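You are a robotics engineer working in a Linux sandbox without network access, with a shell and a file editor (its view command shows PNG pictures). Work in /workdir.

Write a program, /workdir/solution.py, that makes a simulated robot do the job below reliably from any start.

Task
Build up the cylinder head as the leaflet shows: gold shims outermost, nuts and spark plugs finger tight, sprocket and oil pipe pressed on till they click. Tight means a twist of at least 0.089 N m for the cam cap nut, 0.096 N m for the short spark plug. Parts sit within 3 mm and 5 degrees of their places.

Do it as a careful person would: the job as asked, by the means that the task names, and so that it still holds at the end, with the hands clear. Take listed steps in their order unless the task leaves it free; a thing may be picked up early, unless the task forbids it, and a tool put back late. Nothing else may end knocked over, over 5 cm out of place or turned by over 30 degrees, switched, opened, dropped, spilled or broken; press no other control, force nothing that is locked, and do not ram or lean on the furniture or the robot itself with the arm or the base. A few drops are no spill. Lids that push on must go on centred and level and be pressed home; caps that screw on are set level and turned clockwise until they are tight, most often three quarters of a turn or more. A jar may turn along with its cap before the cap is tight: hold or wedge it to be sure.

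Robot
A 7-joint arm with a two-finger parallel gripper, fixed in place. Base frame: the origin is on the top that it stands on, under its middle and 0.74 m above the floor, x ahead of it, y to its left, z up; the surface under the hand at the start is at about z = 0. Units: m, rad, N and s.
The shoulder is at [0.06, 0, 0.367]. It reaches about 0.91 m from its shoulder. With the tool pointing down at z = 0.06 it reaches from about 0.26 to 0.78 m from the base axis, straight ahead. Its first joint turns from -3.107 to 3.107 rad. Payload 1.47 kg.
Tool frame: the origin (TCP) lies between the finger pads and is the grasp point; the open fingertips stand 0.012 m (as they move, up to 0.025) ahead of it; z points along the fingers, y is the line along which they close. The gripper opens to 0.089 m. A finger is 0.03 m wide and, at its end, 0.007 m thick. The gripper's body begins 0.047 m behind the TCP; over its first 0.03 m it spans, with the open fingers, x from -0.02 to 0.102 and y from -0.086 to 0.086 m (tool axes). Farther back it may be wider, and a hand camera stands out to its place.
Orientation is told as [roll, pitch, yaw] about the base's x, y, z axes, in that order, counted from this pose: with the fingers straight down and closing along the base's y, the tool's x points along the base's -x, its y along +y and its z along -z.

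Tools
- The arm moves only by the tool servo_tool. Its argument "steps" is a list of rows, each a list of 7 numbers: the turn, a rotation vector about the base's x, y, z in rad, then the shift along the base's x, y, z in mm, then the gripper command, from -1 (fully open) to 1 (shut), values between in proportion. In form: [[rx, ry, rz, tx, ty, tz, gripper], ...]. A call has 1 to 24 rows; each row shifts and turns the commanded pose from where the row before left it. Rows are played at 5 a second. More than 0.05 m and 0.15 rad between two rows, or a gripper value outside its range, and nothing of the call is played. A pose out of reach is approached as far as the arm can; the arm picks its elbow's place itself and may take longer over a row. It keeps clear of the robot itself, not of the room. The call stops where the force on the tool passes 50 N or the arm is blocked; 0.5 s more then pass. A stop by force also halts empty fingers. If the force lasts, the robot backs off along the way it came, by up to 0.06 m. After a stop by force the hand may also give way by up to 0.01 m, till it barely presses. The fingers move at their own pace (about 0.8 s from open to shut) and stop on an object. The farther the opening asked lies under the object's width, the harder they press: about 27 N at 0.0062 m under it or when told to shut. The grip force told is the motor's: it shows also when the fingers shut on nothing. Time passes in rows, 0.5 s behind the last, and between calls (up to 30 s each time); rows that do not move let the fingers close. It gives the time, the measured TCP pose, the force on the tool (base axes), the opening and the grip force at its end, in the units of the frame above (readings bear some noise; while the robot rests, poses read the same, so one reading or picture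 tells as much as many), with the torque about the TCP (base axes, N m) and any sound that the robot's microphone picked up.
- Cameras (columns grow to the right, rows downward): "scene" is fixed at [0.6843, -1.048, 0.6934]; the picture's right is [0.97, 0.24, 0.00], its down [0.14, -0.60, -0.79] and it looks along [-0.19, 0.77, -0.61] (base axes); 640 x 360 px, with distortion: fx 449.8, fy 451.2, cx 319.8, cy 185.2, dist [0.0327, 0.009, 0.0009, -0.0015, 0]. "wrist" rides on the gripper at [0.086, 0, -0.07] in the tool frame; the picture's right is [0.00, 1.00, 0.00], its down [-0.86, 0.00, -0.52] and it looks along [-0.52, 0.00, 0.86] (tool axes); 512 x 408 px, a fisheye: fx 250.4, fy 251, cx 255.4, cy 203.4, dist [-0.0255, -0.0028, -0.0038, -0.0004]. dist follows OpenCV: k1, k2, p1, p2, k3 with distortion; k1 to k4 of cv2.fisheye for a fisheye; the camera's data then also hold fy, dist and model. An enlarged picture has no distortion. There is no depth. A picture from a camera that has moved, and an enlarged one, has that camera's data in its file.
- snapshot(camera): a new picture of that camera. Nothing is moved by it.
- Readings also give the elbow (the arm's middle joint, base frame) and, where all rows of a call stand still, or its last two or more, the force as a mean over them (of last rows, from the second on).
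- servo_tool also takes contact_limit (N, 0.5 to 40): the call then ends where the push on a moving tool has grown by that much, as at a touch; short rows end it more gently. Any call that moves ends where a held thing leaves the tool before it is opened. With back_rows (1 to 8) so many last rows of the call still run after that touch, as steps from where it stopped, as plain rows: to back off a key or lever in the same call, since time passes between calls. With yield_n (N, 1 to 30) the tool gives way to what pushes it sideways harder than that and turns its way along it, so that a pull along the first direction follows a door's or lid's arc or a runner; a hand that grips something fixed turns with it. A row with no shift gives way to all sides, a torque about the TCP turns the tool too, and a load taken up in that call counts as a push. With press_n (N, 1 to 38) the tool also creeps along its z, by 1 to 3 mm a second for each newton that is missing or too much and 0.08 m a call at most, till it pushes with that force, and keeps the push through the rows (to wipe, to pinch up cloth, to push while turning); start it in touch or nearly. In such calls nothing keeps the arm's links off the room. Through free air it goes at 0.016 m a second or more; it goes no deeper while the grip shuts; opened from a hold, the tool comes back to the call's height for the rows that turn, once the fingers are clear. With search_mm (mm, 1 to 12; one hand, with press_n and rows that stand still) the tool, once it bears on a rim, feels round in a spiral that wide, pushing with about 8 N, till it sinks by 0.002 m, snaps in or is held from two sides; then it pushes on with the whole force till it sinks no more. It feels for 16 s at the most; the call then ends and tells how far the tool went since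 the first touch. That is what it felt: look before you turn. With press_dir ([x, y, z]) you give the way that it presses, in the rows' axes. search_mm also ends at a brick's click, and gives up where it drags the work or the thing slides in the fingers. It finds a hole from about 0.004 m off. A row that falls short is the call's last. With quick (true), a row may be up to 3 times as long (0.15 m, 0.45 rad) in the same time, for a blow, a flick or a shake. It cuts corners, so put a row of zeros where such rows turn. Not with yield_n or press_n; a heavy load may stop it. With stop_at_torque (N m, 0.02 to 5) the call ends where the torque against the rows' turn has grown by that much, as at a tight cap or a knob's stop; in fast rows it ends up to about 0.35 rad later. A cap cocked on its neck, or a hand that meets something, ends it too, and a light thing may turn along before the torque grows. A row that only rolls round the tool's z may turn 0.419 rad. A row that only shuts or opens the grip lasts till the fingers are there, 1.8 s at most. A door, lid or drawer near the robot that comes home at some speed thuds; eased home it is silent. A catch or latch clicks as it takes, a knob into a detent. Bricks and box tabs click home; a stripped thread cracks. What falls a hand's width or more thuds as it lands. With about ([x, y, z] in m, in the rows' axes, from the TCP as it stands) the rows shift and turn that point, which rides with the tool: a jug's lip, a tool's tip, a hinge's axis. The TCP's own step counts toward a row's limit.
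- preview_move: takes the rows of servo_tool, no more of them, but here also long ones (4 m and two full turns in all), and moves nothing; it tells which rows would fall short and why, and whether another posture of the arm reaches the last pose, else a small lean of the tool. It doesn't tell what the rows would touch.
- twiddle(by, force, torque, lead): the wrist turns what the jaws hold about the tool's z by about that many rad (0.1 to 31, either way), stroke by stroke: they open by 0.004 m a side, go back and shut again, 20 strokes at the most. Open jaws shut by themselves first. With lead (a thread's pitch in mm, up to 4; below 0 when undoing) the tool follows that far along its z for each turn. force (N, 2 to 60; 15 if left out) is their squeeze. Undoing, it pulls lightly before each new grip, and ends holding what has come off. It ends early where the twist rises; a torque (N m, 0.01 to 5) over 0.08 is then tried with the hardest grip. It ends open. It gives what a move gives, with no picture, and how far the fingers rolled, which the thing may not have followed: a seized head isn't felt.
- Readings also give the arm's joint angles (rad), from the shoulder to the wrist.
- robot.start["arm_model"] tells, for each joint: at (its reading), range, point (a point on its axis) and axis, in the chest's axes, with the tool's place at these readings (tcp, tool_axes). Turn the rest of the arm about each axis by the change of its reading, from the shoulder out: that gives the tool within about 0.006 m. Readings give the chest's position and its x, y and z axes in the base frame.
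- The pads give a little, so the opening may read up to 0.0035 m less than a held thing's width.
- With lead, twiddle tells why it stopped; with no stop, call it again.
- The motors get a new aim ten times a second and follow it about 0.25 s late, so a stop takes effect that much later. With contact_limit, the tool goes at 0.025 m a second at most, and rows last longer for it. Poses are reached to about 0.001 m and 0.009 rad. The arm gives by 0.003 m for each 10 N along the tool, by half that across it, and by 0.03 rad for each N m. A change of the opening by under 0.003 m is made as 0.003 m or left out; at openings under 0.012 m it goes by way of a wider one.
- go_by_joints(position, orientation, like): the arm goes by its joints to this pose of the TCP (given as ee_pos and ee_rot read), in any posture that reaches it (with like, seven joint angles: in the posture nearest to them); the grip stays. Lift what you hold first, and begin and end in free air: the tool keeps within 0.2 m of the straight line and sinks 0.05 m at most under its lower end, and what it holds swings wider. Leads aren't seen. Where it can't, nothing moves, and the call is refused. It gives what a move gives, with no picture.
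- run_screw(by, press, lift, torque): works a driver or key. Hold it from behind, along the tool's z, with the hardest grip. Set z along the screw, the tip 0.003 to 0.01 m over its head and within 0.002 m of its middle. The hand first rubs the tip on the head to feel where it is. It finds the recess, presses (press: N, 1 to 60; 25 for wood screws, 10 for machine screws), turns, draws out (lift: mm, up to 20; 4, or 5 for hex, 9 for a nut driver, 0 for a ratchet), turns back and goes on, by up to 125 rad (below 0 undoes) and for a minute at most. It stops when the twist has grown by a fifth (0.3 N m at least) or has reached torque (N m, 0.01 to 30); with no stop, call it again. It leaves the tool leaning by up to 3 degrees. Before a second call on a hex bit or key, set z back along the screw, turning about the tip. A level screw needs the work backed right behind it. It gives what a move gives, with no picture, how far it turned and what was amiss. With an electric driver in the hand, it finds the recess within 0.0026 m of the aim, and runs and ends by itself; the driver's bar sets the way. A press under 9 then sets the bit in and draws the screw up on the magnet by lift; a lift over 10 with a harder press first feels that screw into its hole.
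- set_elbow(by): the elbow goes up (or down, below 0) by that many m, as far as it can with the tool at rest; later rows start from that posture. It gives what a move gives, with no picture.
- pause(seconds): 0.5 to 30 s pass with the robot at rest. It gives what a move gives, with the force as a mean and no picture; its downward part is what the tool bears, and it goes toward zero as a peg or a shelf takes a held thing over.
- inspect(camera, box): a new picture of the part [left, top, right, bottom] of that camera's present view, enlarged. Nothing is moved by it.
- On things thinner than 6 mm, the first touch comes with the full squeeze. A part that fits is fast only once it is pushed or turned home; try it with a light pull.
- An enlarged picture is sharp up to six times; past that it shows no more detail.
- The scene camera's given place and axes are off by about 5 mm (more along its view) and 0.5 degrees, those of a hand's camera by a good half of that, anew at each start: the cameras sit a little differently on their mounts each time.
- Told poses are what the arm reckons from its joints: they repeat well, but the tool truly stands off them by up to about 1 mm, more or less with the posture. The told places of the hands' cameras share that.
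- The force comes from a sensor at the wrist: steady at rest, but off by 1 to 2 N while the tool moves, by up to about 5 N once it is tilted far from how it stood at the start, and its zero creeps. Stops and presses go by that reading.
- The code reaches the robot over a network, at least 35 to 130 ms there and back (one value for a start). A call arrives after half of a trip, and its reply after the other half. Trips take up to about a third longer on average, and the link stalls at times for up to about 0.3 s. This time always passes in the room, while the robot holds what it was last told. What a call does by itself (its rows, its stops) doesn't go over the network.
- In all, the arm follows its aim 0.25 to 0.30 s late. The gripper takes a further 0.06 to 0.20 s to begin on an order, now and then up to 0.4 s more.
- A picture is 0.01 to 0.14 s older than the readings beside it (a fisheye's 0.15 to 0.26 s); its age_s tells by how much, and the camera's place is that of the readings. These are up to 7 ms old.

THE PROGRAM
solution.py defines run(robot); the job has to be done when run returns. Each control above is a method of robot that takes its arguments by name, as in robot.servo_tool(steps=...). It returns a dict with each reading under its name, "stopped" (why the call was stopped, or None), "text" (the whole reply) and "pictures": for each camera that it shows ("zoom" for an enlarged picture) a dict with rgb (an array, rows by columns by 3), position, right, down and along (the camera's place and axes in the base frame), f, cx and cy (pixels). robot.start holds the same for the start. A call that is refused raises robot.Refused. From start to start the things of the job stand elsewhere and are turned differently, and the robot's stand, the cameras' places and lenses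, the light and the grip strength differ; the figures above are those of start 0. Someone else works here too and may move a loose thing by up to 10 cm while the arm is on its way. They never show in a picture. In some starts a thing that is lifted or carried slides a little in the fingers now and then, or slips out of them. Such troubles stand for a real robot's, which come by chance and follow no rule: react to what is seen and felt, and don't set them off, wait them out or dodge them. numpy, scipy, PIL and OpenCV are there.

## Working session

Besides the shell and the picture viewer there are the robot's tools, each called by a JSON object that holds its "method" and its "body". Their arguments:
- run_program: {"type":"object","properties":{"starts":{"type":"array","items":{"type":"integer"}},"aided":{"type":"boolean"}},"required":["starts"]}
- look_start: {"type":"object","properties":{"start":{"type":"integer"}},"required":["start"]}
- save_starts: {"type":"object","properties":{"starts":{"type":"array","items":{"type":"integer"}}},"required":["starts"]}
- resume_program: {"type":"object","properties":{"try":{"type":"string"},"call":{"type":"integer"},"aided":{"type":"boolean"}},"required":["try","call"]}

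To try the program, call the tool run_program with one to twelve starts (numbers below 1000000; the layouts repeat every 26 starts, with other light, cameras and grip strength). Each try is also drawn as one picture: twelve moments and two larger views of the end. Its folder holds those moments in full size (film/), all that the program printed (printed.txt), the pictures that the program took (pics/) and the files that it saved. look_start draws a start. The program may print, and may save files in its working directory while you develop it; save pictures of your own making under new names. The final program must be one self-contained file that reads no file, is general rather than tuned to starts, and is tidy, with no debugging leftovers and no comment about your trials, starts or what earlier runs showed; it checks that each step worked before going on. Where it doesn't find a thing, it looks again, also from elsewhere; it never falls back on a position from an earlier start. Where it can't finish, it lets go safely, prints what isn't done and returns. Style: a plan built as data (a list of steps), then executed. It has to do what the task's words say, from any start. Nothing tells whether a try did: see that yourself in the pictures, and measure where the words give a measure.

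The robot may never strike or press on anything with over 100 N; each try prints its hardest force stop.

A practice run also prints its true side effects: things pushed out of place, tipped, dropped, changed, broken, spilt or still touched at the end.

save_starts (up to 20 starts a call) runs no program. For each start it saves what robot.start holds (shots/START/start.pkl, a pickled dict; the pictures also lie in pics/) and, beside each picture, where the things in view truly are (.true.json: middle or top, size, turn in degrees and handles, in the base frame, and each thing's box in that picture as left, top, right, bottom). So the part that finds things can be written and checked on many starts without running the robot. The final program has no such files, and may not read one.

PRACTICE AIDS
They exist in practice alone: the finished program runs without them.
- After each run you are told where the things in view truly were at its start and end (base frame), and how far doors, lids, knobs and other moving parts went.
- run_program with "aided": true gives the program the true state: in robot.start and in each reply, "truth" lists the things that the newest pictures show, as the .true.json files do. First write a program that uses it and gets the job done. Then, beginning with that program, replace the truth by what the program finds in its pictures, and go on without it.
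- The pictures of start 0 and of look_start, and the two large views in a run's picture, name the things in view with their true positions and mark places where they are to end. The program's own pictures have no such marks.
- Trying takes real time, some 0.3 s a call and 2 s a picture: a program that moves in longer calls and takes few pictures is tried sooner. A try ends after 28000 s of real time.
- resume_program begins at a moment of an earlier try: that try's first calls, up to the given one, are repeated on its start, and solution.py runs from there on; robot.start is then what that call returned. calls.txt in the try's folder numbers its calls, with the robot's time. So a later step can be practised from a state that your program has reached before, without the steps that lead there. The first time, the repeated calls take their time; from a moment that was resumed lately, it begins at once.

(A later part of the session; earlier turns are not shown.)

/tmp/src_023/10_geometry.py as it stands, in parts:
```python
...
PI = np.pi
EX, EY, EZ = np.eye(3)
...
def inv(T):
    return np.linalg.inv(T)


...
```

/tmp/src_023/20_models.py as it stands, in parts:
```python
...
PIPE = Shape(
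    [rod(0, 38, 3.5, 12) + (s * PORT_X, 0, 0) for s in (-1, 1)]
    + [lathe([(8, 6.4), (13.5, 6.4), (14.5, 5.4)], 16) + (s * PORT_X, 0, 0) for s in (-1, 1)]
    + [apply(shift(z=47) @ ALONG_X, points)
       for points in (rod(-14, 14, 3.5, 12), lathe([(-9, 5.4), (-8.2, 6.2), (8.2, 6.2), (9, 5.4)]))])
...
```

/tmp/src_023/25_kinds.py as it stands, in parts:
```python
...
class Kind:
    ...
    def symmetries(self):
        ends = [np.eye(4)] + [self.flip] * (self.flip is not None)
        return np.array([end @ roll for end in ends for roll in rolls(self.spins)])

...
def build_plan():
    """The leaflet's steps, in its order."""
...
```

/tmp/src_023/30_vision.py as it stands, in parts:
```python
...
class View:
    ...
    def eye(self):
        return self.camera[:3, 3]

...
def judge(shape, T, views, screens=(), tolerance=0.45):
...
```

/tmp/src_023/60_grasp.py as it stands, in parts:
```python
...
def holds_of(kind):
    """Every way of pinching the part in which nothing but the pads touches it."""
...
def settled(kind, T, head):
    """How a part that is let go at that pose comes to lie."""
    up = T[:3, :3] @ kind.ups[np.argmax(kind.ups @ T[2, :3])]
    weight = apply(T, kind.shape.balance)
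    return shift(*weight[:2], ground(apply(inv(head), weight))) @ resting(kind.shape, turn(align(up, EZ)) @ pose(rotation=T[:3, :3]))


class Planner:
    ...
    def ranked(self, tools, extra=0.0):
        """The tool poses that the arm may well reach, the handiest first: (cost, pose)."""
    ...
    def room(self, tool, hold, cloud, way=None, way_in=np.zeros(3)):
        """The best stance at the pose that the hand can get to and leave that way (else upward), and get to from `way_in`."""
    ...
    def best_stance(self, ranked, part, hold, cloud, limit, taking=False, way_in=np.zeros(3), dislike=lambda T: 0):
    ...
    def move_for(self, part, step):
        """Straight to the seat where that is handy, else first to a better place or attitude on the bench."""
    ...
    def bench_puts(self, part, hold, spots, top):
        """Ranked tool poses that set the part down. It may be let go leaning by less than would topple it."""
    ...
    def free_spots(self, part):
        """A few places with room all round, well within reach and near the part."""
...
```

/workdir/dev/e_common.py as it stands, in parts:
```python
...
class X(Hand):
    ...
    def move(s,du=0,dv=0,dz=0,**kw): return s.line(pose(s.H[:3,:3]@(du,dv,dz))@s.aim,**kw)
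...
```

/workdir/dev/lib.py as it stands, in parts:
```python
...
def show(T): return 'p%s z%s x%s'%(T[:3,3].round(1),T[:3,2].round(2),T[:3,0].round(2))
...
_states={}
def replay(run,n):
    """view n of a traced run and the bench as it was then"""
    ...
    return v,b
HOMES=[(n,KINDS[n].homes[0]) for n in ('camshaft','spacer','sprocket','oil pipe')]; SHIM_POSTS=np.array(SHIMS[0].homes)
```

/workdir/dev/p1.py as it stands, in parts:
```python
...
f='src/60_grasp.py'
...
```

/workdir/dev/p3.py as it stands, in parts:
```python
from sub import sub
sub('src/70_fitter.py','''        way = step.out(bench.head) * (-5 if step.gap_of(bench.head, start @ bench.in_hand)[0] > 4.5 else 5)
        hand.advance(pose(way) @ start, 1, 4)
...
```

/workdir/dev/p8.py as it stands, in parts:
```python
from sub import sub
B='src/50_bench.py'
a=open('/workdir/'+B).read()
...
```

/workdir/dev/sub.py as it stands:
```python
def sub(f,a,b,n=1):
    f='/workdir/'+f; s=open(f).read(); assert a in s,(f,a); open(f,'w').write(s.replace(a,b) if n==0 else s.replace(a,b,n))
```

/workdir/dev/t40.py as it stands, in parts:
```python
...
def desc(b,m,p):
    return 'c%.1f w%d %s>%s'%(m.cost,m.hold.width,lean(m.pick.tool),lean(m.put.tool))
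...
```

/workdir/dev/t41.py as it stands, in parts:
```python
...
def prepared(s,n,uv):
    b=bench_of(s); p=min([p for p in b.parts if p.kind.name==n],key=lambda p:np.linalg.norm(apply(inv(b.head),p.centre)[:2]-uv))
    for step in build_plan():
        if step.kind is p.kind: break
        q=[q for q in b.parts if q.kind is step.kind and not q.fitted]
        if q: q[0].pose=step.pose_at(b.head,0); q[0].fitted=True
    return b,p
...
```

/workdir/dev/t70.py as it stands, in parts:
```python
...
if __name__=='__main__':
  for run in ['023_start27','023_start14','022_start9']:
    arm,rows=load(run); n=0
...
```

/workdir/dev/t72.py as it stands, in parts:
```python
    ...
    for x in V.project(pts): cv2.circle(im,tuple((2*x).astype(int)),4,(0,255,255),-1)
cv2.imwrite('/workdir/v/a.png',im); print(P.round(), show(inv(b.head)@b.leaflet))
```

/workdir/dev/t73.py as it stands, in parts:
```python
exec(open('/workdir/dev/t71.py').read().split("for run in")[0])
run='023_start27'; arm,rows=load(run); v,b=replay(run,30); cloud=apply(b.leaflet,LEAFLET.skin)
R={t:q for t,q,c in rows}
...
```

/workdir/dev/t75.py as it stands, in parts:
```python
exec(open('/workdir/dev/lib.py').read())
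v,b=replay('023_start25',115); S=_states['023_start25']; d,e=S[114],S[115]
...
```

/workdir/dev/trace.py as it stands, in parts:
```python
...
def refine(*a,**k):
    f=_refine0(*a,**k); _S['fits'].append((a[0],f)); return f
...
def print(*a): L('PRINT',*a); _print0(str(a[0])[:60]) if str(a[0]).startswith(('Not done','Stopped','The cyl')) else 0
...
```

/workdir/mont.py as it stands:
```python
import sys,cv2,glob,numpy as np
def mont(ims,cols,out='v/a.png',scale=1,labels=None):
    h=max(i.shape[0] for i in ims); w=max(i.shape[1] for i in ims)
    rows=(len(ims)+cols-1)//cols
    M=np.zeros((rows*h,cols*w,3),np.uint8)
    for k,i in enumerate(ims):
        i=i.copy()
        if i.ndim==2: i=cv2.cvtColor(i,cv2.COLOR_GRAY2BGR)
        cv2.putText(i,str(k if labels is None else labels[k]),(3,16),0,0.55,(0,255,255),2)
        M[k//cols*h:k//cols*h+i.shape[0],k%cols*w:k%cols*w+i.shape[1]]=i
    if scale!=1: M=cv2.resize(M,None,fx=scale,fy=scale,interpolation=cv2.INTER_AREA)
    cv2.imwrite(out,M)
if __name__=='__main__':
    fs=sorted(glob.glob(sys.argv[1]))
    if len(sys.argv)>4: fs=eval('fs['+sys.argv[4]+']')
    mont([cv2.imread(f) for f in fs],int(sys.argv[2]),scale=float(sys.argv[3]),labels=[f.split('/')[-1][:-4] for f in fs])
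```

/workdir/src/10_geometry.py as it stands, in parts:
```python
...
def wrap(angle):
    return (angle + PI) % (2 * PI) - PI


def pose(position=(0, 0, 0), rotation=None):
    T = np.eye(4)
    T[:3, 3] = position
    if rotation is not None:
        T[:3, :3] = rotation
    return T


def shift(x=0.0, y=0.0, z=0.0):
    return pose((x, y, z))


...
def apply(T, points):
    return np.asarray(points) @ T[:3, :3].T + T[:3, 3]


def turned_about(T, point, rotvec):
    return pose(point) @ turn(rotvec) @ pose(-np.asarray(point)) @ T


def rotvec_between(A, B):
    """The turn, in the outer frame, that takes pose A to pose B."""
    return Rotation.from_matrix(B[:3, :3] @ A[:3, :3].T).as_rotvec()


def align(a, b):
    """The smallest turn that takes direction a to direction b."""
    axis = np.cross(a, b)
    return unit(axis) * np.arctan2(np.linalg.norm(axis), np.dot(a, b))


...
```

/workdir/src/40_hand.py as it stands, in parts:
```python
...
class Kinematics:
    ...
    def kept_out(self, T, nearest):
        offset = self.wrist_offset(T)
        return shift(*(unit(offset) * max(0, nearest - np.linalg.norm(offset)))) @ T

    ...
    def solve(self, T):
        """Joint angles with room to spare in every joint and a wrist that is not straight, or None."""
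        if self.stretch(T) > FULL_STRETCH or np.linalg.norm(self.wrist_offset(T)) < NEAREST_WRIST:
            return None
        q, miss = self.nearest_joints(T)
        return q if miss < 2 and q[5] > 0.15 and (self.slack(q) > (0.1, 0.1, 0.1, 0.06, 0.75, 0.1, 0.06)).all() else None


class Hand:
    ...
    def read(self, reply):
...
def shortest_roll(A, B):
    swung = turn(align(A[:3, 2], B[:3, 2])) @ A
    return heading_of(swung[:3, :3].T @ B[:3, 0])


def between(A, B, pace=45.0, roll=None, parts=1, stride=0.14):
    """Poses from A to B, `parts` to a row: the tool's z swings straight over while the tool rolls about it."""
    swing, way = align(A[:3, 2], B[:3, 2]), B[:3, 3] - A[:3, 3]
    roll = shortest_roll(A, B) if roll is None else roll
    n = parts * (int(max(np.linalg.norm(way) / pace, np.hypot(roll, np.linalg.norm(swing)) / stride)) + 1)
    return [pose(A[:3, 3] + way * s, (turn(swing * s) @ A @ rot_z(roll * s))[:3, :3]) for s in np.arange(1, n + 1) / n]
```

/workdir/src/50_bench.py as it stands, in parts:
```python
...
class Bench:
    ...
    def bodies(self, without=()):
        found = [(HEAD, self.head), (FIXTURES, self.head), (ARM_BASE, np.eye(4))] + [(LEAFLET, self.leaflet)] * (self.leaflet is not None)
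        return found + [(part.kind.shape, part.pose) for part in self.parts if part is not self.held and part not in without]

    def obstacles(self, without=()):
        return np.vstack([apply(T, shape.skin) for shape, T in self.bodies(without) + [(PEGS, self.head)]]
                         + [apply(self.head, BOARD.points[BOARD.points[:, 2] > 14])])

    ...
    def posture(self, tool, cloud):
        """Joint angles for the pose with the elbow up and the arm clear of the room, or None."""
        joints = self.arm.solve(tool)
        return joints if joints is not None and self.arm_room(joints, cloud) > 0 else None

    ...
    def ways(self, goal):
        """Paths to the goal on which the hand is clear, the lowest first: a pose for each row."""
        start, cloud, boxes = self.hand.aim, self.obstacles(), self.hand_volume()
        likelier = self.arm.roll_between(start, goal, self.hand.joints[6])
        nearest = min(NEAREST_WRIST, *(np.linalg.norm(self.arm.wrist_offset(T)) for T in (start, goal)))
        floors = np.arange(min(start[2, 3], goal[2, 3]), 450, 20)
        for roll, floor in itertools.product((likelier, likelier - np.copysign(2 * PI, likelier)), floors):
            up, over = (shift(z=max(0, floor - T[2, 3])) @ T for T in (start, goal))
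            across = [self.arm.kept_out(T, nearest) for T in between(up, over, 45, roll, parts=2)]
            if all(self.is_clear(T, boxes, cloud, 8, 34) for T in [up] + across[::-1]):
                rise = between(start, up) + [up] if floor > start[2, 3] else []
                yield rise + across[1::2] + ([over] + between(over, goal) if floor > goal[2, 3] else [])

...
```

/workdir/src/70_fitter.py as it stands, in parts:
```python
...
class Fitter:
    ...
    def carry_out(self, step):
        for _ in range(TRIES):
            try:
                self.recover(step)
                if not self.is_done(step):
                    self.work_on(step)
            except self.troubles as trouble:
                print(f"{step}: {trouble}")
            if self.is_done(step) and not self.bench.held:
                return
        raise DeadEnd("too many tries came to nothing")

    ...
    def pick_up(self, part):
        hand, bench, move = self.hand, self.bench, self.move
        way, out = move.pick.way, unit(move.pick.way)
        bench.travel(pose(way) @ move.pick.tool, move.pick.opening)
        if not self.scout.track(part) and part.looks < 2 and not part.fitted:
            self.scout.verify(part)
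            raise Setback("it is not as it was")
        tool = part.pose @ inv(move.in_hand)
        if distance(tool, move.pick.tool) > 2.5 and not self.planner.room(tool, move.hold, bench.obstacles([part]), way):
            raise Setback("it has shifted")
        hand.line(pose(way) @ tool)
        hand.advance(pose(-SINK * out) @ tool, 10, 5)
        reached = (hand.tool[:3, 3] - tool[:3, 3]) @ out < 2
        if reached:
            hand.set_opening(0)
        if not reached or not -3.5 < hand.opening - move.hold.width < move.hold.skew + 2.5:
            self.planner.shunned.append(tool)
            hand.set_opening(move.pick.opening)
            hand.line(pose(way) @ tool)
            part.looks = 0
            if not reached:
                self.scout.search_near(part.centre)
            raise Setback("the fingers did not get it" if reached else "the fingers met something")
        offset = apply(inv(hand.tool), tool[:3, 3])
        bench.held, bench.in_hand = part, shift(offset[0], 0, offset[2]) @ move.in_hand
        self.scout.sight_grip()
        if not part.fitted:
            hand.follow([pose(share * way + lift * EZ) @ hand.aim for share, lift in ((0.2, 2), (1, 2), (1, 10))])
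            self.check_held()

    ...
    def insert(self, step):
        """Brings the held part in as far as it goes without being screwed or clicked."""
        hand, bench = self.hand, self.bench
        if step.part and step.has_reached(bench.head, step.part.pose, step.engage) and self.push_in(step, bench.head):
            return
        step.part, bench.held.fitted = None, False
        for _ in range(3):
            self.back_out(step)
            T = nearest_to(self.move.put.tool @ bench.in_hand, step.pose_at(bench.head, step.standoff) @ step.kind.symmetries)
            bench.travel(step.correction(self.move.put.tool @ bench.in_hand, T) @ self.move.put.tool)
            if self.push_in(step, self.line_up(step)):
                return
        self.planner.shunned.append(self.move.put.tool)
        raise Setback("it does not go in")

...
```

```bash
cut -c1-190 /tmp/t40_old.txt; cat /tmp/bash_jobs.1000/0d8f83652243/rc; wc -l /tmp/a.txt /tmp/b.txt
```

```text
0 55s tappet(-308,-141) z1 4s down c2.4 w27 30/0>20/0 z1 | c0.1 w27 0/0>0/0
    nut(-38,98) z1 4s down c3.9 w15 -10/0>-9/0 z1 | c0.0 w13 0/0>0/0
    plug(199,139) z0 10s down c1.2 w12 0/0>0/0 z0 | c1.5 w12 -30/0>59/0
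1 58s nut(119,-134) z-0 3s down c3.9 w15 0/0>61/0 z1 | c0.1 w13 0/0>0/0
    nut(-351,58) z-0 5s down c8.7 w15 20/0>19/0 z-0 | down c4.1 w15 0/0>61/0 z1 | c0.0 w13 0/0>0/0
    plug(305,-142) z-0 18s down c2.6 w74 0/-4>0/0 z0 | c2.1 w10 -30/0>59/0
3 89s tappet(-367,109) z-0 7s down c2.5 w27 40/0>-30/0 z1 | c0.1 w27 0/0>0/0
    nut(46,-113) z1 2s down c1.6 w13 0/0>0/0 z1 | c0.1 w13 0/0>0/0
    plug(154,-31) z0 40s down c4.8 w10 40/0>33/0 z0 | c2.1 w12 60/-14>-29/0
4 61s plug(164,93) z0 9s down c1.2 w12 2/0>0/0 z0 | c1.5 w12 -30/0>59/0
    plug(260,-115) z-0 16s down c5.4 w13 27/0>17/0 z-0 | c1.8 w12 60/0>-29/0
5 plug at (50, -64) missing
5 44s cap(-88,197) z-0 8s down c6.5 w64 0/0>61/0 z1 | c0.1 w64 0/0>0/0
    nut(-350,69) z1 2s down c1.6 w13 0/0>0/0 z1 | c0.1 w13 0/0>0/0
    nut(130,27) z1 3s down c2.4 w13 40/0>30/0 z1 | c0.1 w13 0/0>0/0
    plug(183,61) z0 9s down c1.3 w12 11/0>9/0 z-0 | c1.5 w12 -30/0>59/0
6 nut at (50, 23) missing
6 65s tappet(-366,-140) z-0 8s down c2.5 w27 -20/0>50/0 z1 | c0.1 w27 0/0>0/0
    cap(-386,133) z-1 5s down c14.3 w18 -9/0>0/0 z-1 | down c9.1 w64 -10/0>59/0 z0 | down c2.8 w64 -9/0>60/0 z1 | c0.1 w64 0/0>0/0
    cap(16,214) z-1 4s down c9.1 w64 -10/0>59/0 z0 | down c2.8 w64 -9/0>60/0 z1 | c0.1 w64 0/0>0/0
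    nut(-260,86) z1 2s down c1.2 w13 0/0>0/0 z1 | c0.1 w13 0/0>0/0
    nut(41,-137) z0 3s down c3.8 w15 0/0>61/0 z1 | c0.1 w13 0/0>0/0
    nut(-286,182) z0 4s down c10.2 w15 -29/0>-20/0 z0 | down c3.7 w15 0/0>61/0 z1 | c0.1 w13 0/0>0/0
    plug(286,-107) z0 10s down c3.3 w13 4/0>0/0 z0 | c1.5 w12 -30/0>59/0
    plug(-27,-144) z-0 10s down c2.6 w12 0/-14>0/0 z0 | c1.5 w12 -30/0>59/0
7 61s nut(132,183) z1 2s down c1.6 w13 0/0>0/0 z1 | c0.1 w13 0/0>0/0
    nut(-361,57) z1 2s down c1.6 w13 19/0>9/0 z1 | c0.1 w13 0/0>0/0
    nut(-351,92) z-0 9s down c8.7 w15 19/0>20/0 z0 | down c8.1 w15 0/0>0/0 z0 | down c8.1 w15 0/0>0/0 z0 | down c8.1 w15 0/0>0/0 z0
13 nut at (50, 23) missing
13 70s tappet(-290,-151) z-0 13s down c4.5 w27 60/15>-19/0 z1 | c0.1 w27 0/0>0/0
    tappet(70,-153) z0 7s down c2.4 w27 -19/0>50/0 z1 | c0.1 w27 0/0>0/0
    cap(-221,-143) z-0 2s down c8.4 w64 19/0>20/0 z0 | down c2.8 w64 -9/0>60/0 z1 | c0.1 w64 0/0>0/0
    nut(-356,20) z1 1s down c2.0 w13 20/0>9/0 z1 | c0.1 w13 0/0>0/0
    plug(136,49) z0 12s down c3.3 w13 1/14>0/0 z0 | c1.5 w12 -30/0>59/0
    plug(182,-7) z-0 10s down c2.5 w12 41/0>29/0 z0 | c2.0 w12 60/15>-29/0
18 66s tappet(-304,-119) z1 9s down c1.7 w27 30/0>20/0 z1 | c0.1 w27 0/0>0/0
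    nut(-375,3) z1 1s down c2.1 w13 30/0>20/0 z1 | c0.1 w13 0/0>0/0
    nut(-317,79) z1 2s down c1.4 w13 9/0>10/0 z1 | c0.1 w13 0/0>0/0
    nut(-96,-142) z1 2s down c1.3 w13 0/0>0/0 z1 | c0.1 w13 0/0>0/0
    plug(169,-109) z0 14s down c2.3 w23 -2/0>0/0 z-0 | c1.7 w12 -30/0>59/0
    plug(167,95) z0 15s down c1.4 w12 8/0>9/0 z-0 | c2.1 w12 60/15>-29/0
8 83s tappet(-256,-161) z0 7s down c2.5 w27 49/0>-30/0 z1 | c0.1 w27 0/0>0/0
    tappet(-116,-163) z0 7s down c2.5 w27 39/0>-30/0 z1 | c0.1 w27 0/0>0/0
    tappet(-1,-157) z0 10s down c3.1 w27 -9/-15>60/0 z1 | c0.1 w27 0/0>0/0
    nut(-364,2) z1 2s down c1.5 w13 19/0>19/0 z1 | c0.1 w13 0/0>0/0
    plug(210,-117) z-0 22s down c2.4 w74 0/-1>0/0 z0 | c2.1 w10 -30/0>59/0
    plug(178,-15) z-0 10s down c1.8 w12 29/0>20/0 z0 | c2.0 w12 -30/0>59/0
9 44s cap(-246,-159) z0 2s down c2.8 w64 -9/0>60/0 z1 | c0.1 w64 0/0>0/0
    plug(262,144) z-0 12s down c1.3 w12 0/-1>0/0 z-0 | c2.0 w12 60/-14>-29/0
    plug(366,-76) z0 7s down c3.8 w12 39/0>29/0 z0 | c2.0 w12 60/-14>-29/0
10 56s tappet(-160,-155) z0 7s down c3.2 w27 -9/14>60/0 z1 | c0.1 w27 0/0>0/0
    nut(-272,194) z0 7s down c9.5 w15 0/0>0/0 z-0 | down c3.5 w15 60/0>-9/0 z1 | c0.0 w13 0/0>0/0
    plug(217,194) z-0 9s down c3.8 w13 -8/-2>-10/0 z0 | c2.1 w12 -30/0>59/0
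11 75s tappet(-267,201) z-0 7s down c2.4 w27 -30/0>49/0 z1 | c0.1 w27 0/0>0/0
    tappet(-70,203) z0 40s down c9.0 w24 7/0>7/0 z0 | down c2.5 w27 -19/0>50/0 z1 | c0.1 w27 0/0>0/0
    nut(-23,181) z1 2s down c2.2 w15 0/0>0/0 z1 | c0.1 w13 0/0>0/0
    nut(56,158) z1 2s down c1.7 w13 0/0>0/0 z1 | c0.1 w13 0/0>0/0
12 59s plug(286,120) z0 16s down c4.2 w74 -3/8>0/0 z0 | c1.6 w12 -30/0>59/0
    plug(276,-115) z0 21s down c3.2 w74 27/0>-2/0 z0 | c2.0 w12 -30/0>59/0
15 58s tappet(-84,-159) z0 7s down c2.7 w27 -19/0>50/0 z1 | c0.1 w27 0/0>0/0
    tappet(-277,-162) z-0 9s down c2.4 w27 -20/0>60/0 z1 | c0.2 w27 0/0>0/0
    nut(-356,95) z1 2s down c1.5 w13 9/0>10/0 z1 | c0.1 w13 0/0>0/0
    plug(108,-130) z0 12s down c1.7 w12 8/0>19/0 z-0 | c2.0 w12 60/-14>-29/0
    plug(224,130) z-0 9s down c2.6 w13 -1/0>0/0 z0 | c1.5 w12 -30/0>59/0
24 56s tappet(-141,195) z-0 8s down c2.9 w27 -10/0>60/0 z1 | c0.1 w27 0/0>0/0
    tappet(-150,-155) z-0 7s down c3.3 w27 0/0>61/0 z1 | c0.1 w27 0/0>0/0
    plug(107,83) z-0 10s down c2.2 w12 28/0>20/0 z0 | c1.5 w12 -30/0>59/0
20 59s tappet(-48,-159) z-0 8s down c3.4 w27 0/0>61/0 z1 | c0.1 w27 0/0>0/0
    cap(-306,-149) z-0 1s down c2.7 w64 -10/0>60/0 z1 | c0.1 w64 0/0>0/0
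    nut(-121,-6) z1 3s down c2.2 w13 -10/0>-9/0 z1 | c0.1 w13 0/0>0/0
    nut(-357,42) z1 2s down c1.4 w13 0/0>0/0 z1 | c0.1 w13 0/0>0/0
    plug(137,56) z0 12s down c2.9 w74 -24/1>4/0 z0 | c1.5 w12 -30/0>59/0
    plug(102,-129) z0 9s down c1.3 w12 0/1>0/0 z0 | c1.5 w12 -30/0>59/0
34 78s tappet(-3,-158) z0 9s down c2.8 w27 -19/0>50/0 z1 | c0.1 w27 0/0>0/0
    tappet(-258,-163) z-0 7s down c2.5 w27 50/0>-30/0 z1 | c0.1 w27 0/0>0/0
    tappet(-118,-162) z-0 8s down c2.5 w27 50/0>-30/0 z1 | c0.1 w27 0/0>0/0
    nut(-364,3) z1 2s down c1.5 w13 19/0>19/0 z1 | c0.1 w13 0/0>0/0
    plug(208,-119) z-0 21s down c2.4 w74 0/-1>0/0 z0 | c1.6 w12 -30/0>59/0
    plug(177,-15) z-0 10s down c1.8 w12 28/0>20/0 z0 | c2.0 w12 -30/0>59/0
  38 /tmp/a.txt
  35 /tmp/b.txt
  73 totalcat: /tmp/bash_jobs.1000/0d8f83652243/rc: No such file or directory
```

```bash
sleep 100; cat /tmp/bash_jobs.1000/0d8f83652243/rc; n() { sed -E 's/ [0-9]+s / /; s/^([0-9]+) /\1\n    /' $1 | cut -c1-190; }; diff <(n /tmp/t40_old.txt) <(cat /tmp/a.txt /tmp/b.txt > /tmp/x.txt; n /tmp/x.txt); grep -h "^[0-9]* [0-9]*s" /tmp/x.txt | cut -d' ' -f1,2 | xargs
```

```text
0
4c4
<     plug(199,139) z0 down c1.2 w12 0/0>0/0 z0 | c1.5 w12 -30/0>59/0
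---
>     plug(199,139) z0 down c1.6 w12 0/-14>0/0 z0 | c1.5 w12 -30/0>59/0
6,7c6,7
<     nut(119,-134) z-0 3s down c3.9 w15 0/0>61/0 z1 | c0.1 w13 0/0>0/0
<     nut(-351,58) z-0 down c8.7 w15 20/0>19/0 z-0 | down c4.1 w15 0/0>61/0 z1 | c0.0 w13 0/0>0/0
---
>     nut(119,-134) z-0 3s down c4.0 w15 0/0>61/0 z1 | c0.1 w13 0/0>0/0
>     nut(-351,58) z-0 down c8.7 w15 10/0>9/0 z-0 | down c4.1 w15 0/0>61/0 z1 | c0.0 w13 0/0>0/0
12c12,13
<     plug(154,-31) z0 down c4.8 w10 40/0>33/0 z0 | c2.1 w12 60/-14>-29/0
---
>     nut(149,168) z1 down c1.4 w13 -9/0>-9/0 z1 | c0.1 w13 0/0>0/0
>     plug(154,-31) z0 down c4.8 w10 40/0>33/0 z0 | c2.2 w10 -30/0>59/0
14c15,17
<     plug(164,93) z0 9s down c1.2 w12 2/0>0/0 z0 | c1.5 w12 -30/0>59/0
---
>     nut(-219,156) z1 4s down c1.4 w13 -9/0>-9/0 z1 | c0.1 w13 0/0>0/0
>     nut(-187,153) z1 down c1.4 w13 -10/0>-9/0 z1 | c0.1 w13 0/0>0/0
>     plug(164,93) z0 down c1.2 w12 2/0>0/0 z0 | c1.5 w12 -30/0>59/0
19,20c22,24
<     cap(-88,197) z-0 8s down c6.5 w64 0/0>61/0 z1 | c0.1 w64 0/0>0/0
<     nut(-350,69) z1 down c1.6 w13 0/0>0/0 z1 | c0.1 w13 0/0>0/0
---
>     tappet(-239,162) z1 23s c0.6 w27 -9/0>-9/0
>     cap(-88,197) z-0 down c7.7 w64 -9/0>-10/0 z0 | down c3.0 w64 49/0>-12/0 z1 | c0.0 w64 0/0>0/0
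>     nut(-350,69) z1 down c1.7 w13 -10/0>-9/0 z1 | c0.1 w13 0/0>0/0
22c26
<     plug(183,61) z0 down c1.3 w12 11/0>9/0 z-0 | c1.5 w12 -30/0>59/0
---
>     plug(183,61) z0 down c1.4 w12 1/0>0/0 z0 | c1.5 w12 -30/0>59/0
26,29c30,38
<     tappet(-366,-140) z-0 8s down c2.5 w27 -20/0>50/0 z1 | c0.1 w27 0/0>0/0
<     cap(-386,133) z-1 down c14.3 w18 -9/0>0/0 z-1 | down c9.1 w64 -10/0>59/0 z0 | down c2.8 w64 -9/0>60/0 z1 | c0.1 w64 0/0>0/0
<     cap(16,214) z-1 down c9.1 w64 -10/0>59/0 z0 | down c2.8 w64 -9/0>60/0 z1 | c0.1 w64 0/0>0/0
<     nut(-260,86) z1 down c1.2 w13 0/0>0/0 z1 | c0.1 w13 0/0>0/0
---
>     tappet(-212,16) z1 17s c0.6 w27 10/0>10/0
>     tappet(-166,126) z1 c0.5 w27 -10/0>-9/0
>     tappet(-366,-140) z-0 down c2.5 w27 50/0>-30/0 z1 | c0.1 w27 0/0>0/0
>     gold shim(-304,-26) z1 c0.7 w22 -9/0>-9/0
>     blue shim(-257,-26) z1 c0.8 w22 10/0>10/0
>     gold shim(-210,-26) z1 c0.6 w22 0/0>0/0
>     cap(-386,133) z-1 down c14.5 w18 -19/0>-9/0 z-1 | down c9.1 w64 -10/0>59/0 z0 | down c2.8 w64 -9/0>60/0 z1 | c0.2 w64 10/0>10/0
>     cap(16,214) z-1 down c9.1 w64 -10/0>59/0 z0 | down c2.8 w64 -9/0>60/0 z1 | c0.2 w64 10/0>10/0
>     nut(-260,86) z1 down c1.4 w13 -9/0>-9/0 z1 | down c1.4 w13 -9/0>-9/0 z1 | down c1.4 w13 -9/0>-9/0 z1 | down c1.4 w13 -9/0>-9/0 z1
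31,33c40,42
<     nut(-286,182) z0 down c10.2 w15 -29/0>-20/0 z0 | down c3.7 w15 0/0>61/0 z1 | c0.1 w13 0/0>0/0
<     plug(286,-107) z0 down c3.3 w13 4/0>0/0 z0 | c1.5 w12 -30/0>59/0
<     plug(-27,-144) z-0 down c2.6 w12 0/-14>0/0 z0 | c1.5 w12 -30/0>59/0
---
>     nut(-286,182) z0 down c10.2 w15 -29/0>-20/0 z0 | down c8.6 w15 -9/0>-9/0 z-0 | down c8.6 w15 -10/0>-9/0 z-0 | down c8.6 w15 -10/0>-9/0 z-0
>     plug(286,-107) z0 down c3.3 w13 4/0>0/0 z0 | c1.7 w12 -30/0>59/0
>     plug(-27,-144) z-0 down c2.6 w12 0/-14>0/0 z0 | c1.8 w12 -30/0>59/0
35c44
<     nut(132,183) z1 2s down c1.6 w13 0/0>0/0 z1 | c0.1 w13 0/0>0/0
---
>     nut(132,183) z1 2s down c2.0 w13 -10/0>-9/0 z1 | c0.1 w13 0/0>0/0
37c46,47
<     nut(-351,92) z-0 down c8.7 w15 19/0>20/0 z0 | down c8.1 w15 0/0>0/0 z0 | down c8.1 w15 0/0>0/0 z0 | down c8.1 w15 0/0>0/0 z0
---
>     nut(-351,92) z-0 down c8.7 w15 19/0>20/0 z0 | down c4.0 w15 0/0>61/0 z1 | c0.1 w13 0/0>0/0
>     plug(151,-69) z0 down c1.6 w12 0/15>0/0 z-0 | c1.9 w12 -30/0>59/0
41c51
<     tappet(-290,-151) z-0 13s down c4.5 w27 60/15>-19/0 z1 | c0.1 w27 0/0>0/0
---
>     tappet(-290,-151) z-0 12s down c4.5 w27 60/15>-19/0 z1 | c0.1 w27 0/0>0/0
43c53
<     cap(-221,-143) z-0 down c8.4 w64 19/0>20/0 z0 | down c2.8 w64 -9/0>60/0 z1 | c0.1 w64 0/0>0/0
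---
>     cap(-221,-143) z-0 down c8.4 w64 19/0>20/0 z0 | c3.5 w64 60/0>-29/0
45,46c55,56
<     plug(136,49) z0 down c3.3 w13 1/14>0/0 z0 | c1.5 w12 -30/0>59/0
<     plug(182,-7) z-0 down c2.5 w12 41/0>29/0 z0 | c2.0 w12 60/15>-29/0
---
>     plug(136,49) z0 c3.3 w10 58/0>-29/0
>     plug(182,-7) z-0 down c2.5 w12 41/0>29/0 z0 | c1.7 w12 -30/0>59/0
48c58
<     tappet(-304,-119) z1 9s down c1.7 w27 30/0>20/0 z1 | c0.1 w27 0/0>0/0
---
>     tappet(-304,-119) z1 12s down c1.7 w27 30/0>20/0 z1 | c0.1 w27 0/0>0/0
53c63
<     plug(167,95) z0 down c1.4 w12 8/0>9/0 z-0 | c2.1 w12 60/15>-29/0
---
>     plug(167,95) z0 down c1.5 w12 11/0>9/0 z-0 | c1.9 w12 -30/0>59/0
58a69
>     nut(82,106) z1 down c1.4 w13 10/0>10/0 z1 | c0.1 w13 0/0>0/0
60c71
<     plug(178,-15) z-0 down c1.8 w12 29/0>20/0 z0 | c2.0 w12 -30/0>59/0
---
>     plug(178,-15) z-0 down c1.8 w12 29/0>20/0 z0 | c1.6 w12 -30/0>59/0
62c73,76
<     cap(-246,-159) z0 2s down c2.8 w64 -9/0>60/0 z1 | c0.1 w64 0/0>0/0
---
>     tappet(-102,169) z1 16s c1.0 w27 -9/0>-9/0
>     cap(-246,-159) z0 down c2.8 w64 -9/0>60/0 z1 | c0.1 w64 0/0>0/0
>     nut(-314,68) z1 down c1.4 w13 -10/0>-9/0 z1 | down c1.4 w13 -9/0>-9/0 z1 | down c1.3 w13 0/0>0/0 z1 | down c1.3 w13 0/0>0/0 z1
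>     nut(-359,25) z1 down c1.4 w13 -10/0>-9/0 z1 | down c1.4 w13 -9/0>-9/0 z1 | down c1.3 w13 0/0>0/0 z1 | down c1.3 w13 0/0>0/0 z1
64c78
<     plug(366,-76) z0 down c3.8 w12 39/0>29/0 z0 | c2.0 w12 60/-14>-29/0
---
>     plug(366,-76) z0 down c3.8 w12 39/0>29/0 z0 | c2.1 w12 -30/0>59/0
67,68c81,82
<     nut(-272,194) z0 down c9.5 w15 0/0>0/0 z-0 | down c3.5 w15 60/0>-9/0 z1 | c0.0 w13 0/0>0/0
<     plug(217,194) z-0 down c3.8 w13 -8/-2>-10/0 z0 | c2.1 w12 -30/0>59/0
---
>     nut(-272,194) z0 down c9.5 w15 0/0>0/0 z-0 | down c4.3 w15 0/0>61/0 z1 | c0.0 w13 0/0>0/0
>     plug(217,194) z-0 down c3.8 w13 -8/-2>-10/0 z0 | c2.1 w12 60/15>-29/0
70,72c84,86
<     tappet(-267,201) z-0 7s down c2.4 w27 -30/0>49/0 z1 | c0.1 w27 0/0>0/0
<     tappet(-70,203) z0 down c9.0 w24 7/0>7/0 z0 | down c2.5 w27 -19/0>50/0 z1 | c0.1 w27 0/0>0/0
<     nut(-23,181) z1 down c2.2 w15 0/0>0/0 z1 | c0.1 w13 0/0>0/0
---
>     tappet(-267,201) z-0 10s down c2.5 w27 -30/0>49/0 z1 | c0.1 w27 0/0>0/0
>     tappet(-70,203) z0 down c11.4 w24 15/0>0/0 z0 | down c2.5 w27 -19/0>50/0 z1 | c0.1 w27 0/0>0/0
>     nut(-23,181) z1 down c2.9 w13 -3/0>-3/0 z1 | c0.1 w13 0/0>0/0
75c89,92
<     plug(286,120) z0 16s down c4.2 w74 -3/8>0/0 z0 | c1.6 w12 -30/0>59/0
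---
>     nut(-334,77) z1 3s down c1.4 w13 -10/0>-9/0 z1 | c0.1 w13 0/0>0/0
>     nut(-330,132) z1 down c1.4 w13 -10/0>-9/0 z1 | c0.1 w13 0/0>0/0
>     nut(-96,164) z1 down c1.4 w13 -10/0>-9/0 z1 | c0.1 w13 0/0>0/0
>     plug(286,120) z0 down c4.2 w74 -3/8>0/0 z0 | c1.6 w12 -30/0>59/0
78,79c95,96
<     tappet(-84,-159) z0 7s down c2.7 w27 -19/0>50/0 z1 | c0.1 w27 0/0>0/0
<     tappet(-277,-162) z-0 down c2.4 w27 -20/0>60/0 z1 | c0.2 w27 0/0>0/0
---
>     tappet(-84,-159) z0 8s down c2.8 w27 -19/0>50/0 z1 | c0.1 w27 0/0>0/0
>     tappet(-277,-162) z-0 down c2.4 w27 -20/0>50/0 z1 | c0.2 w27 0/0>0/0
81,82c98,100
<     plug(108,-130) z0 down c1.7 w12 8/0>19/0 z-0 | c2.0 w12 60/-14>-29/0
<     plug(224,130) z-0 down c2.6 w13 -1/0>0/0 z0 | c1.5 w12 -30/0>59/0
---
>     nut(-362,28) z1 down c1.4 w13 -10/0>-9/0 z1 | c0.1 w13 0/0>0/0
>     plug(108,-130) z0 down c1.8 w12 8/0>19/0 z-0 | c1.7 w12 -30/0>59/0
>     plug(224,130) z-0 down c2.7 w23 -1/0>0/0 z0 | c1.5 w12 -30/0>59/0
86c104,105
<     plug(107,83) z-0 down c2.2 w12 28/0>20/0 z0 | c1.5 w12 -30/0>59/0
---
>     nut(19,165) z1 down c1.4 w13 10/0>10/0 z1 | c0.1 w13 0/0>0/0
>     plug(107,83) z-0 down c2.2 w12 28/0>20/0 z0 | c1.7 w12 -30/0>59/0
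88c107,109
<     tappet(-48,-159) z-0 8s down c3.4 w27 0/0>61/0 z1 | c0.1 w27 0/0>0/0
---
>     tappet(-218,144) z1 25s c0.6 w27 9/0>10/0
>     tappet(-152,98) z1 c0.6 w27 -10/0>-9/0
>     tappet(-48,-159) z-0 down c3.4 w27 0/0>61/0 z1 | c0.1 w27 0/0>0/0
90,93c111,115
<     nut(-121,-6) z1 down c2.2 w13 -10/0>-9/0 z1 | c0.1 w13 0/0>0/0
<     nut(-357,42) z1 down c1.4 w13 0/0>0/0 z1 | c0.1 w13 0/0>0/0
<     plug(137,56) z0 down c2.9 w74 -24/1>4/0 z0 | c1.5 w12 -30/0>59/0
<     plug(102,-129) z0 down c1.3 w12 0/1>0/0 z0 | c1.5 w12 -30/0>59/0
---
>     nut(-288,34) z1 down c1.7 w13 -10/0>-9/0 z1 | c0.1 w13 0/0>0/0
>     nut(-121,-6) z1 down c2.8 w13 50/0>39/0 z1 | c0.1 w13 0/0>0/0
>     nut(-357,42) z1 down c1.5 w13 -10/0>-9/0 z1 | c0.1 w13 0/0>0/0
>     plug(137,56) z0 down c3.0 w74 -24/1>4/0 z0 | c1.5 w12 -30/0>59/0
>     plug(102,-129) z0 down c1.3 w12 0/1>0/0 z0 | c1.8 w12 -30/0>59/0
95c117
<     tappet(-3,-158) z0 9s down c2.8 w27 -19/0>50/0 z1 | c0.1 w27 0/0>0/0
---
>     tappet(-3,-158) z0 10s down c2.8 w27 49/0>-30/0 z1 | c0.1 w27 0/0>0/0
98a121
>     nut(82,106) z1 down c1.4 w13 10/0>10/0 z1 | c0.0 w13 0/0>0/0
100c123
<     plug(177,-15) z-0 down c1.8 w12 28/0>20/0 z0 | c2.0 w12 -30/0>59/0
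---
>     plug(177,-15) z-0 down c1.8 w12 28/0>20/0 z0 | c1.6 w12 -30/0>59/0
0 51s 1 60s 3 93s 4 80s 5 77s 6 159s 7 68s 13 72s 18 81s 8 96s 9 89s 10 58s 11 105s 12 92s 15 97s 24 67s 20 153s 34 103s
```

```bash
cd /workdir/dev; cp /tmp/40_before.py ../src/40_hand.py; cat > p10.py <<'E'
from sub import sub
B='src/50_bench.py'
sub(B,'''        for roll, floor in itertools.product((likelier, likelier - np.copysign(2 * PI, likelier)), floors):
            up, over = (shift(z=max(0, floor - T[2, 3])) @ T for T in (start, goal))
            across = [self.arm.kept_out(T, nearest) for T in between(up, over, 45, roll, parts=2)]
''','''        for by_upright, roll, floor in itertools.product((False, True), (likelier, likelier - np.copysign(2 * PI, likelier)), floors):
            up, over = (shift(z=max(0, floor - T[2, 3])) @ T for T in (start, goal))
            across = between(up, over, 45, roll, parts=2)
            if by_upright:
                a, b = (turned_about(T, T[:3, 3], align(T[:3, 2], -EZ)) for T in (up, over))
                across = between(up, a, parts=2) + between(a, b, 45, roll + wrap(shortest_roll(a, b) - roll), 2) + between(b, over, parts=2)
            across = [self.arm.kept_out(T, nearest) for T in across]
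''')
F='src/70_fitter.py'
sub(F,'''                print(f"{step}: {trouble}")
            if self.is_done''','''                print(f"{step}: {trouble}")
                self.planner.shunned += [self.move.pick.tool, self.move.put.tool] if self.move else []
            if self.is_done''')
sub(F,'''            self.planner.shunned.append(tool)
''','')
sub(F,'''        self.planner.shunned.append(self.move.put.tool)
''','')
E
python3 p10.py; (python3 t74.py 023_start25 > /tmp/a.txt &  cat > t76.py <<'E'
from t41 import *
from t61 import chain
b,p=prepared(7,'nut',(-351,92)); step=build_plan()[14]; pl=Planner(b)
print(show(inv(b.head)@p.pose), show(inv(b.head)@b.leaflet), apply(inv(b.head),b.arm.shoulder))
m=pl.move_for(p,step); p.pose=settled(p.kind,m.put.tool@inv(m.hold.tool),b.head); print(desc(b,m,p),show(inv(b.head)@p.pose),p.pose[2,:3])
m=pl.move_for(p,step); print(desc(b,m,p))
spots=pl.free_spots(p); print([apply(inv(b.head),s).round() for s in spots]); cloud=b.obstacles([p])
from collections import Counter; C=Counter()
for h in holds_of(p.kind):
    puts=[u for u in pl.bench_puts(p,h,spots,EZ) if u[0]<5]
    if not puts: continue
    picks=pl.ranked(p.pose@p.kind.symmetries@h.tool)
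    pk=pl.best_stance(picks,p,h,cloud,9,taking=True); C['holds']+=1
    if not pk: continue
    C['picks']+=1
    for c,T in puts:
        st=pl.room(T,h,cloud); C['puts']+=1
        if st: C['room']+=1; q=b.arm.solve(T); C['ik']+=q is not None; C['post']+=b.posture(T,cloud) is not None
print(C)
E
python3 t76.py; wait); cut -c1-200 /tmp/a.txt
```

```text
p[-345.2   93.6    6.5] z[-0.99 -0.1  -0.  ] x[ 0.05 -0.5  -0.87] p[-66.  270.    4.7] z[0.   0.03 1.  ] x[ 1.   -0.07  0.  ] [310.33 358.59 367.2 ]
c9.0 w15 19/0>20/0 p[-218.7  216.7    6.5] z[-0.97 -0.26  0.  ] x[-0.26  0.97  0.  ] [ 0. -1.  0.]
c8.1 w15 0/0>0/0
[array([-225.,  140.,   15.]), array([-150.,  140.,   15.]), array([-225.,  215.,    0.]), array([-285.,  215.,    0.]), array([-165.,  200.,    0.])]
Counter({'holds': 249, 'puts': 120, 'room': 11, 'ik': 11, 'picks': 2, 'post': 0})
  wound [ 2.13  0.61 -2.11  2.75  0.74  1.13  0.12]
  wound [-1.28  0.65  2.2   2.31 -0.65  1.08  0.5 ]
  wound [ 1.59 -0.75 -2.43  2.33  0.47  0.92 -2.57]
  wound [ 1.36 -0.92 -2.25  2.34  0.18  0.85 -2.34]
  wound [ 1.83  0.28 -2.12  2.65  0.47  0.67 -1.25]
023_start25 185 travels 0 bad 2 raises 0 long 0.10 s each
```

```bash
cd /workdir/dev; for r in 023_start25 023_start32 023_start27 023_start14; do echo $r; ls ../runs/$r/ov | wc -l; done; cat > t77.py <<'E'
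exec(open('/workdir/dev/lib.py').read())
ims=[]
for run in ('023_start25','023_start32','023_start27','023_start14'):
    replay(run,1); S=_states[run]; fs={int(f.split('/')[-1][:3]):f.split('_')[-1][:-4] for f in glob.glob(f'/workdir/runs/{run}/ov/*.jpg')}
    first=[d['n'] for d in S if d['held'] is not None and d['parts'][d['held']][0]=='oil pipe'][0]
    row=[]
    for n in range(first-1,first+3):
        v,b=replay(run,n); T=v.tool@b.in_hand if b.held else [p for p in b.parts if p.kind.name=='oil pipe'][0].pose
        scr=b.bodies([p for p in b.parts if p.kind.name=='oil pipe'])
        f0=judge(PIPE,T,[v],scr); f=refine(PIPE,T,[v],(3,2,1.2,.8,.8),(2,2,.5,.08,.02,.03),T[:3,:3],scr)
        D=inv(T)@f.pose; Hh=inv(b.head)@f.pose
        print(run,n,fs.get(n),'%.2f>%.2f'%(f0.match,f.match),'foot',D[:3,3],'top',apply(D,(0,0,47))-(0,0,47),'rot',np.degrees(rotvec_between(np.eye(4),D)),'| head foot',Hh[:3,3],'z',Hh[:3,2])
        row.append(over(v,[(PIPE,f.pose)],crop=(apply(T,PIPE.centre),48,400),screens=scr))
    ims.append(np.hstack(row))
cv2.imwrite('/workdir/v/a.png',np.vstack(ims))
E
python3 t77.py
```

```text
023_start25
280
023_start32
241
023_start27
195
023_start14
177
023_start25 204 track 0.19>0.27 foot [-1.48 -0.03  0.08] top [-1.5  -1.02  0.07] rot [ 1.21 -0.02  0.41] | head foot [248.28  97.76  20.94] z [ 0.   -0.02  1.  ]
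023_start25 205 grip 0.18>0.24 foot [-0.76  0.72  0.09] top [-1.02 -0.42  0.08] rot [ 1.39 -0.32  0.  ] | head foot [246.77  96.29  20.91] z [-0.   -0.02  1.  ]
023_start25 206 seat 0.29>0.37 foot [ 0.28  1.29 -0.02] top [ 0.09 -0.53 -0.05] rot [ 2.22 -0.22 -0.56] | head foot [ 0.21 36.28 90.86] z [ 0.   -0.04  1.  ]
023_start25 207 seat 0.07>0.11 foot [ 1.07  0.   -0.09] top [ 1.25  0.6  -0.1 ] rot [-0.73  0.21  0.23] | head foot [ 0.62 35.49 79.77] z [0.   0.01 1.  ]
023_start32 198 track 0.28>0.77 foot [-0.06 -1.34  0.19] top [-0.72 -1.33  0.18] rot [-0.01 -0.8  -0.04] | head foot [249.94  97.66  20.69] z [-0.01  0.    1.  ]
023_start32 199 grip 0.35>0.69 foot [-0.47  1.83  0.03] top [-0.36 -0.32 -0.02] rot [2.63 0.13 0.18] | head foot [249.33  98.06  20.42] z [-0.   -0.04  1.  ]
023_start32 200 seat 0.36>0.60 foot [0.05 1.19 0.16] top [-0.47 -0.4   0.13] rot [ 1.94 -0.63 -0.21] | head foot [ 0.41 34.89 90.72] z [-0.02 -0.04  1.  ]
023_start32 201 seat 0.52>0.59 foot [0.29 0.56 0.13] top [ 0.18 -0.36  0.13] rot [ 1.12 -0.13  0.22] | head foot [ 0.93 35.69 80.64] z [-0.   -0.02  1.  ]
023_start27 155 track 0.24>0.75 foot [-0.03 -1.4   0.17] top [ 0.67 -1.36  0.16] rot [-0.06  0.85 -0.21] | head foot [249.97  97.6   20.67] z [0.01 0.   1.  ]
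023_start27 156 grip 0.29>0.67 foot [-0.05  0.55  0.19] top [0.31 0.49 0.19] rot [0.07 0.43 0.02] | head foot [250.3   97.99  20.6 ] z [0.01 0.   1.  ]
023_start27 157 seat 0.62>0.62 foot [-0.14  0.05  0.03] top [ 0.37 -0.02  0.02] rot [0.09 0.61 0.07] | head foot [-0.78 34.94 90.23] z [0.01 0.   1.  ]
023_start27 158 seat 0.60>0.60 foot [-0.2   0.14 -0.04] top [-0.13 -0.03 -0.04] rot [0.21 0.08 0.03] | head foot [-0.18 34.51 80.4 ] z [ 0. -0.  1.]
023_start14 135 track 0.23>0.73 foot [-0.55 -1.97  0.13] top [-0.97 -2.07  0.13] rot [ 0.12 -0.52 -0.07] | head foot [249.45  97.03  20.63] z [-0.01 -0.    1.  ]
023_start14 136 grip 0.50>0.78 foot [ 0.87 -0.19  0.04] top [ 0.57 -0.54  0.03] rot [ 0.43 -0.36  0.34] | head foot [250.03  97.09  20.82] z [-0.01 -0.01  1.  ]
023_start14 137 seat 0.71>0.70 foot [0.34 0.15 0.07] top [ 0.08 -0.14  0.07] rot [ 0.36 -0.32  0.06] | head foot [-0.5  35.08 90.55] z [-0. -0.  1.]
023_start14 138 seat 0.70>0.69 foot [0.45 0.17 0.05] top [ 0.11 -0.09  0.05] rot [ 0.31 -0.41 -0.06] | head foot [ 1.28 35.37 80.54] z [-0.01 -0.01  1.  ]
```

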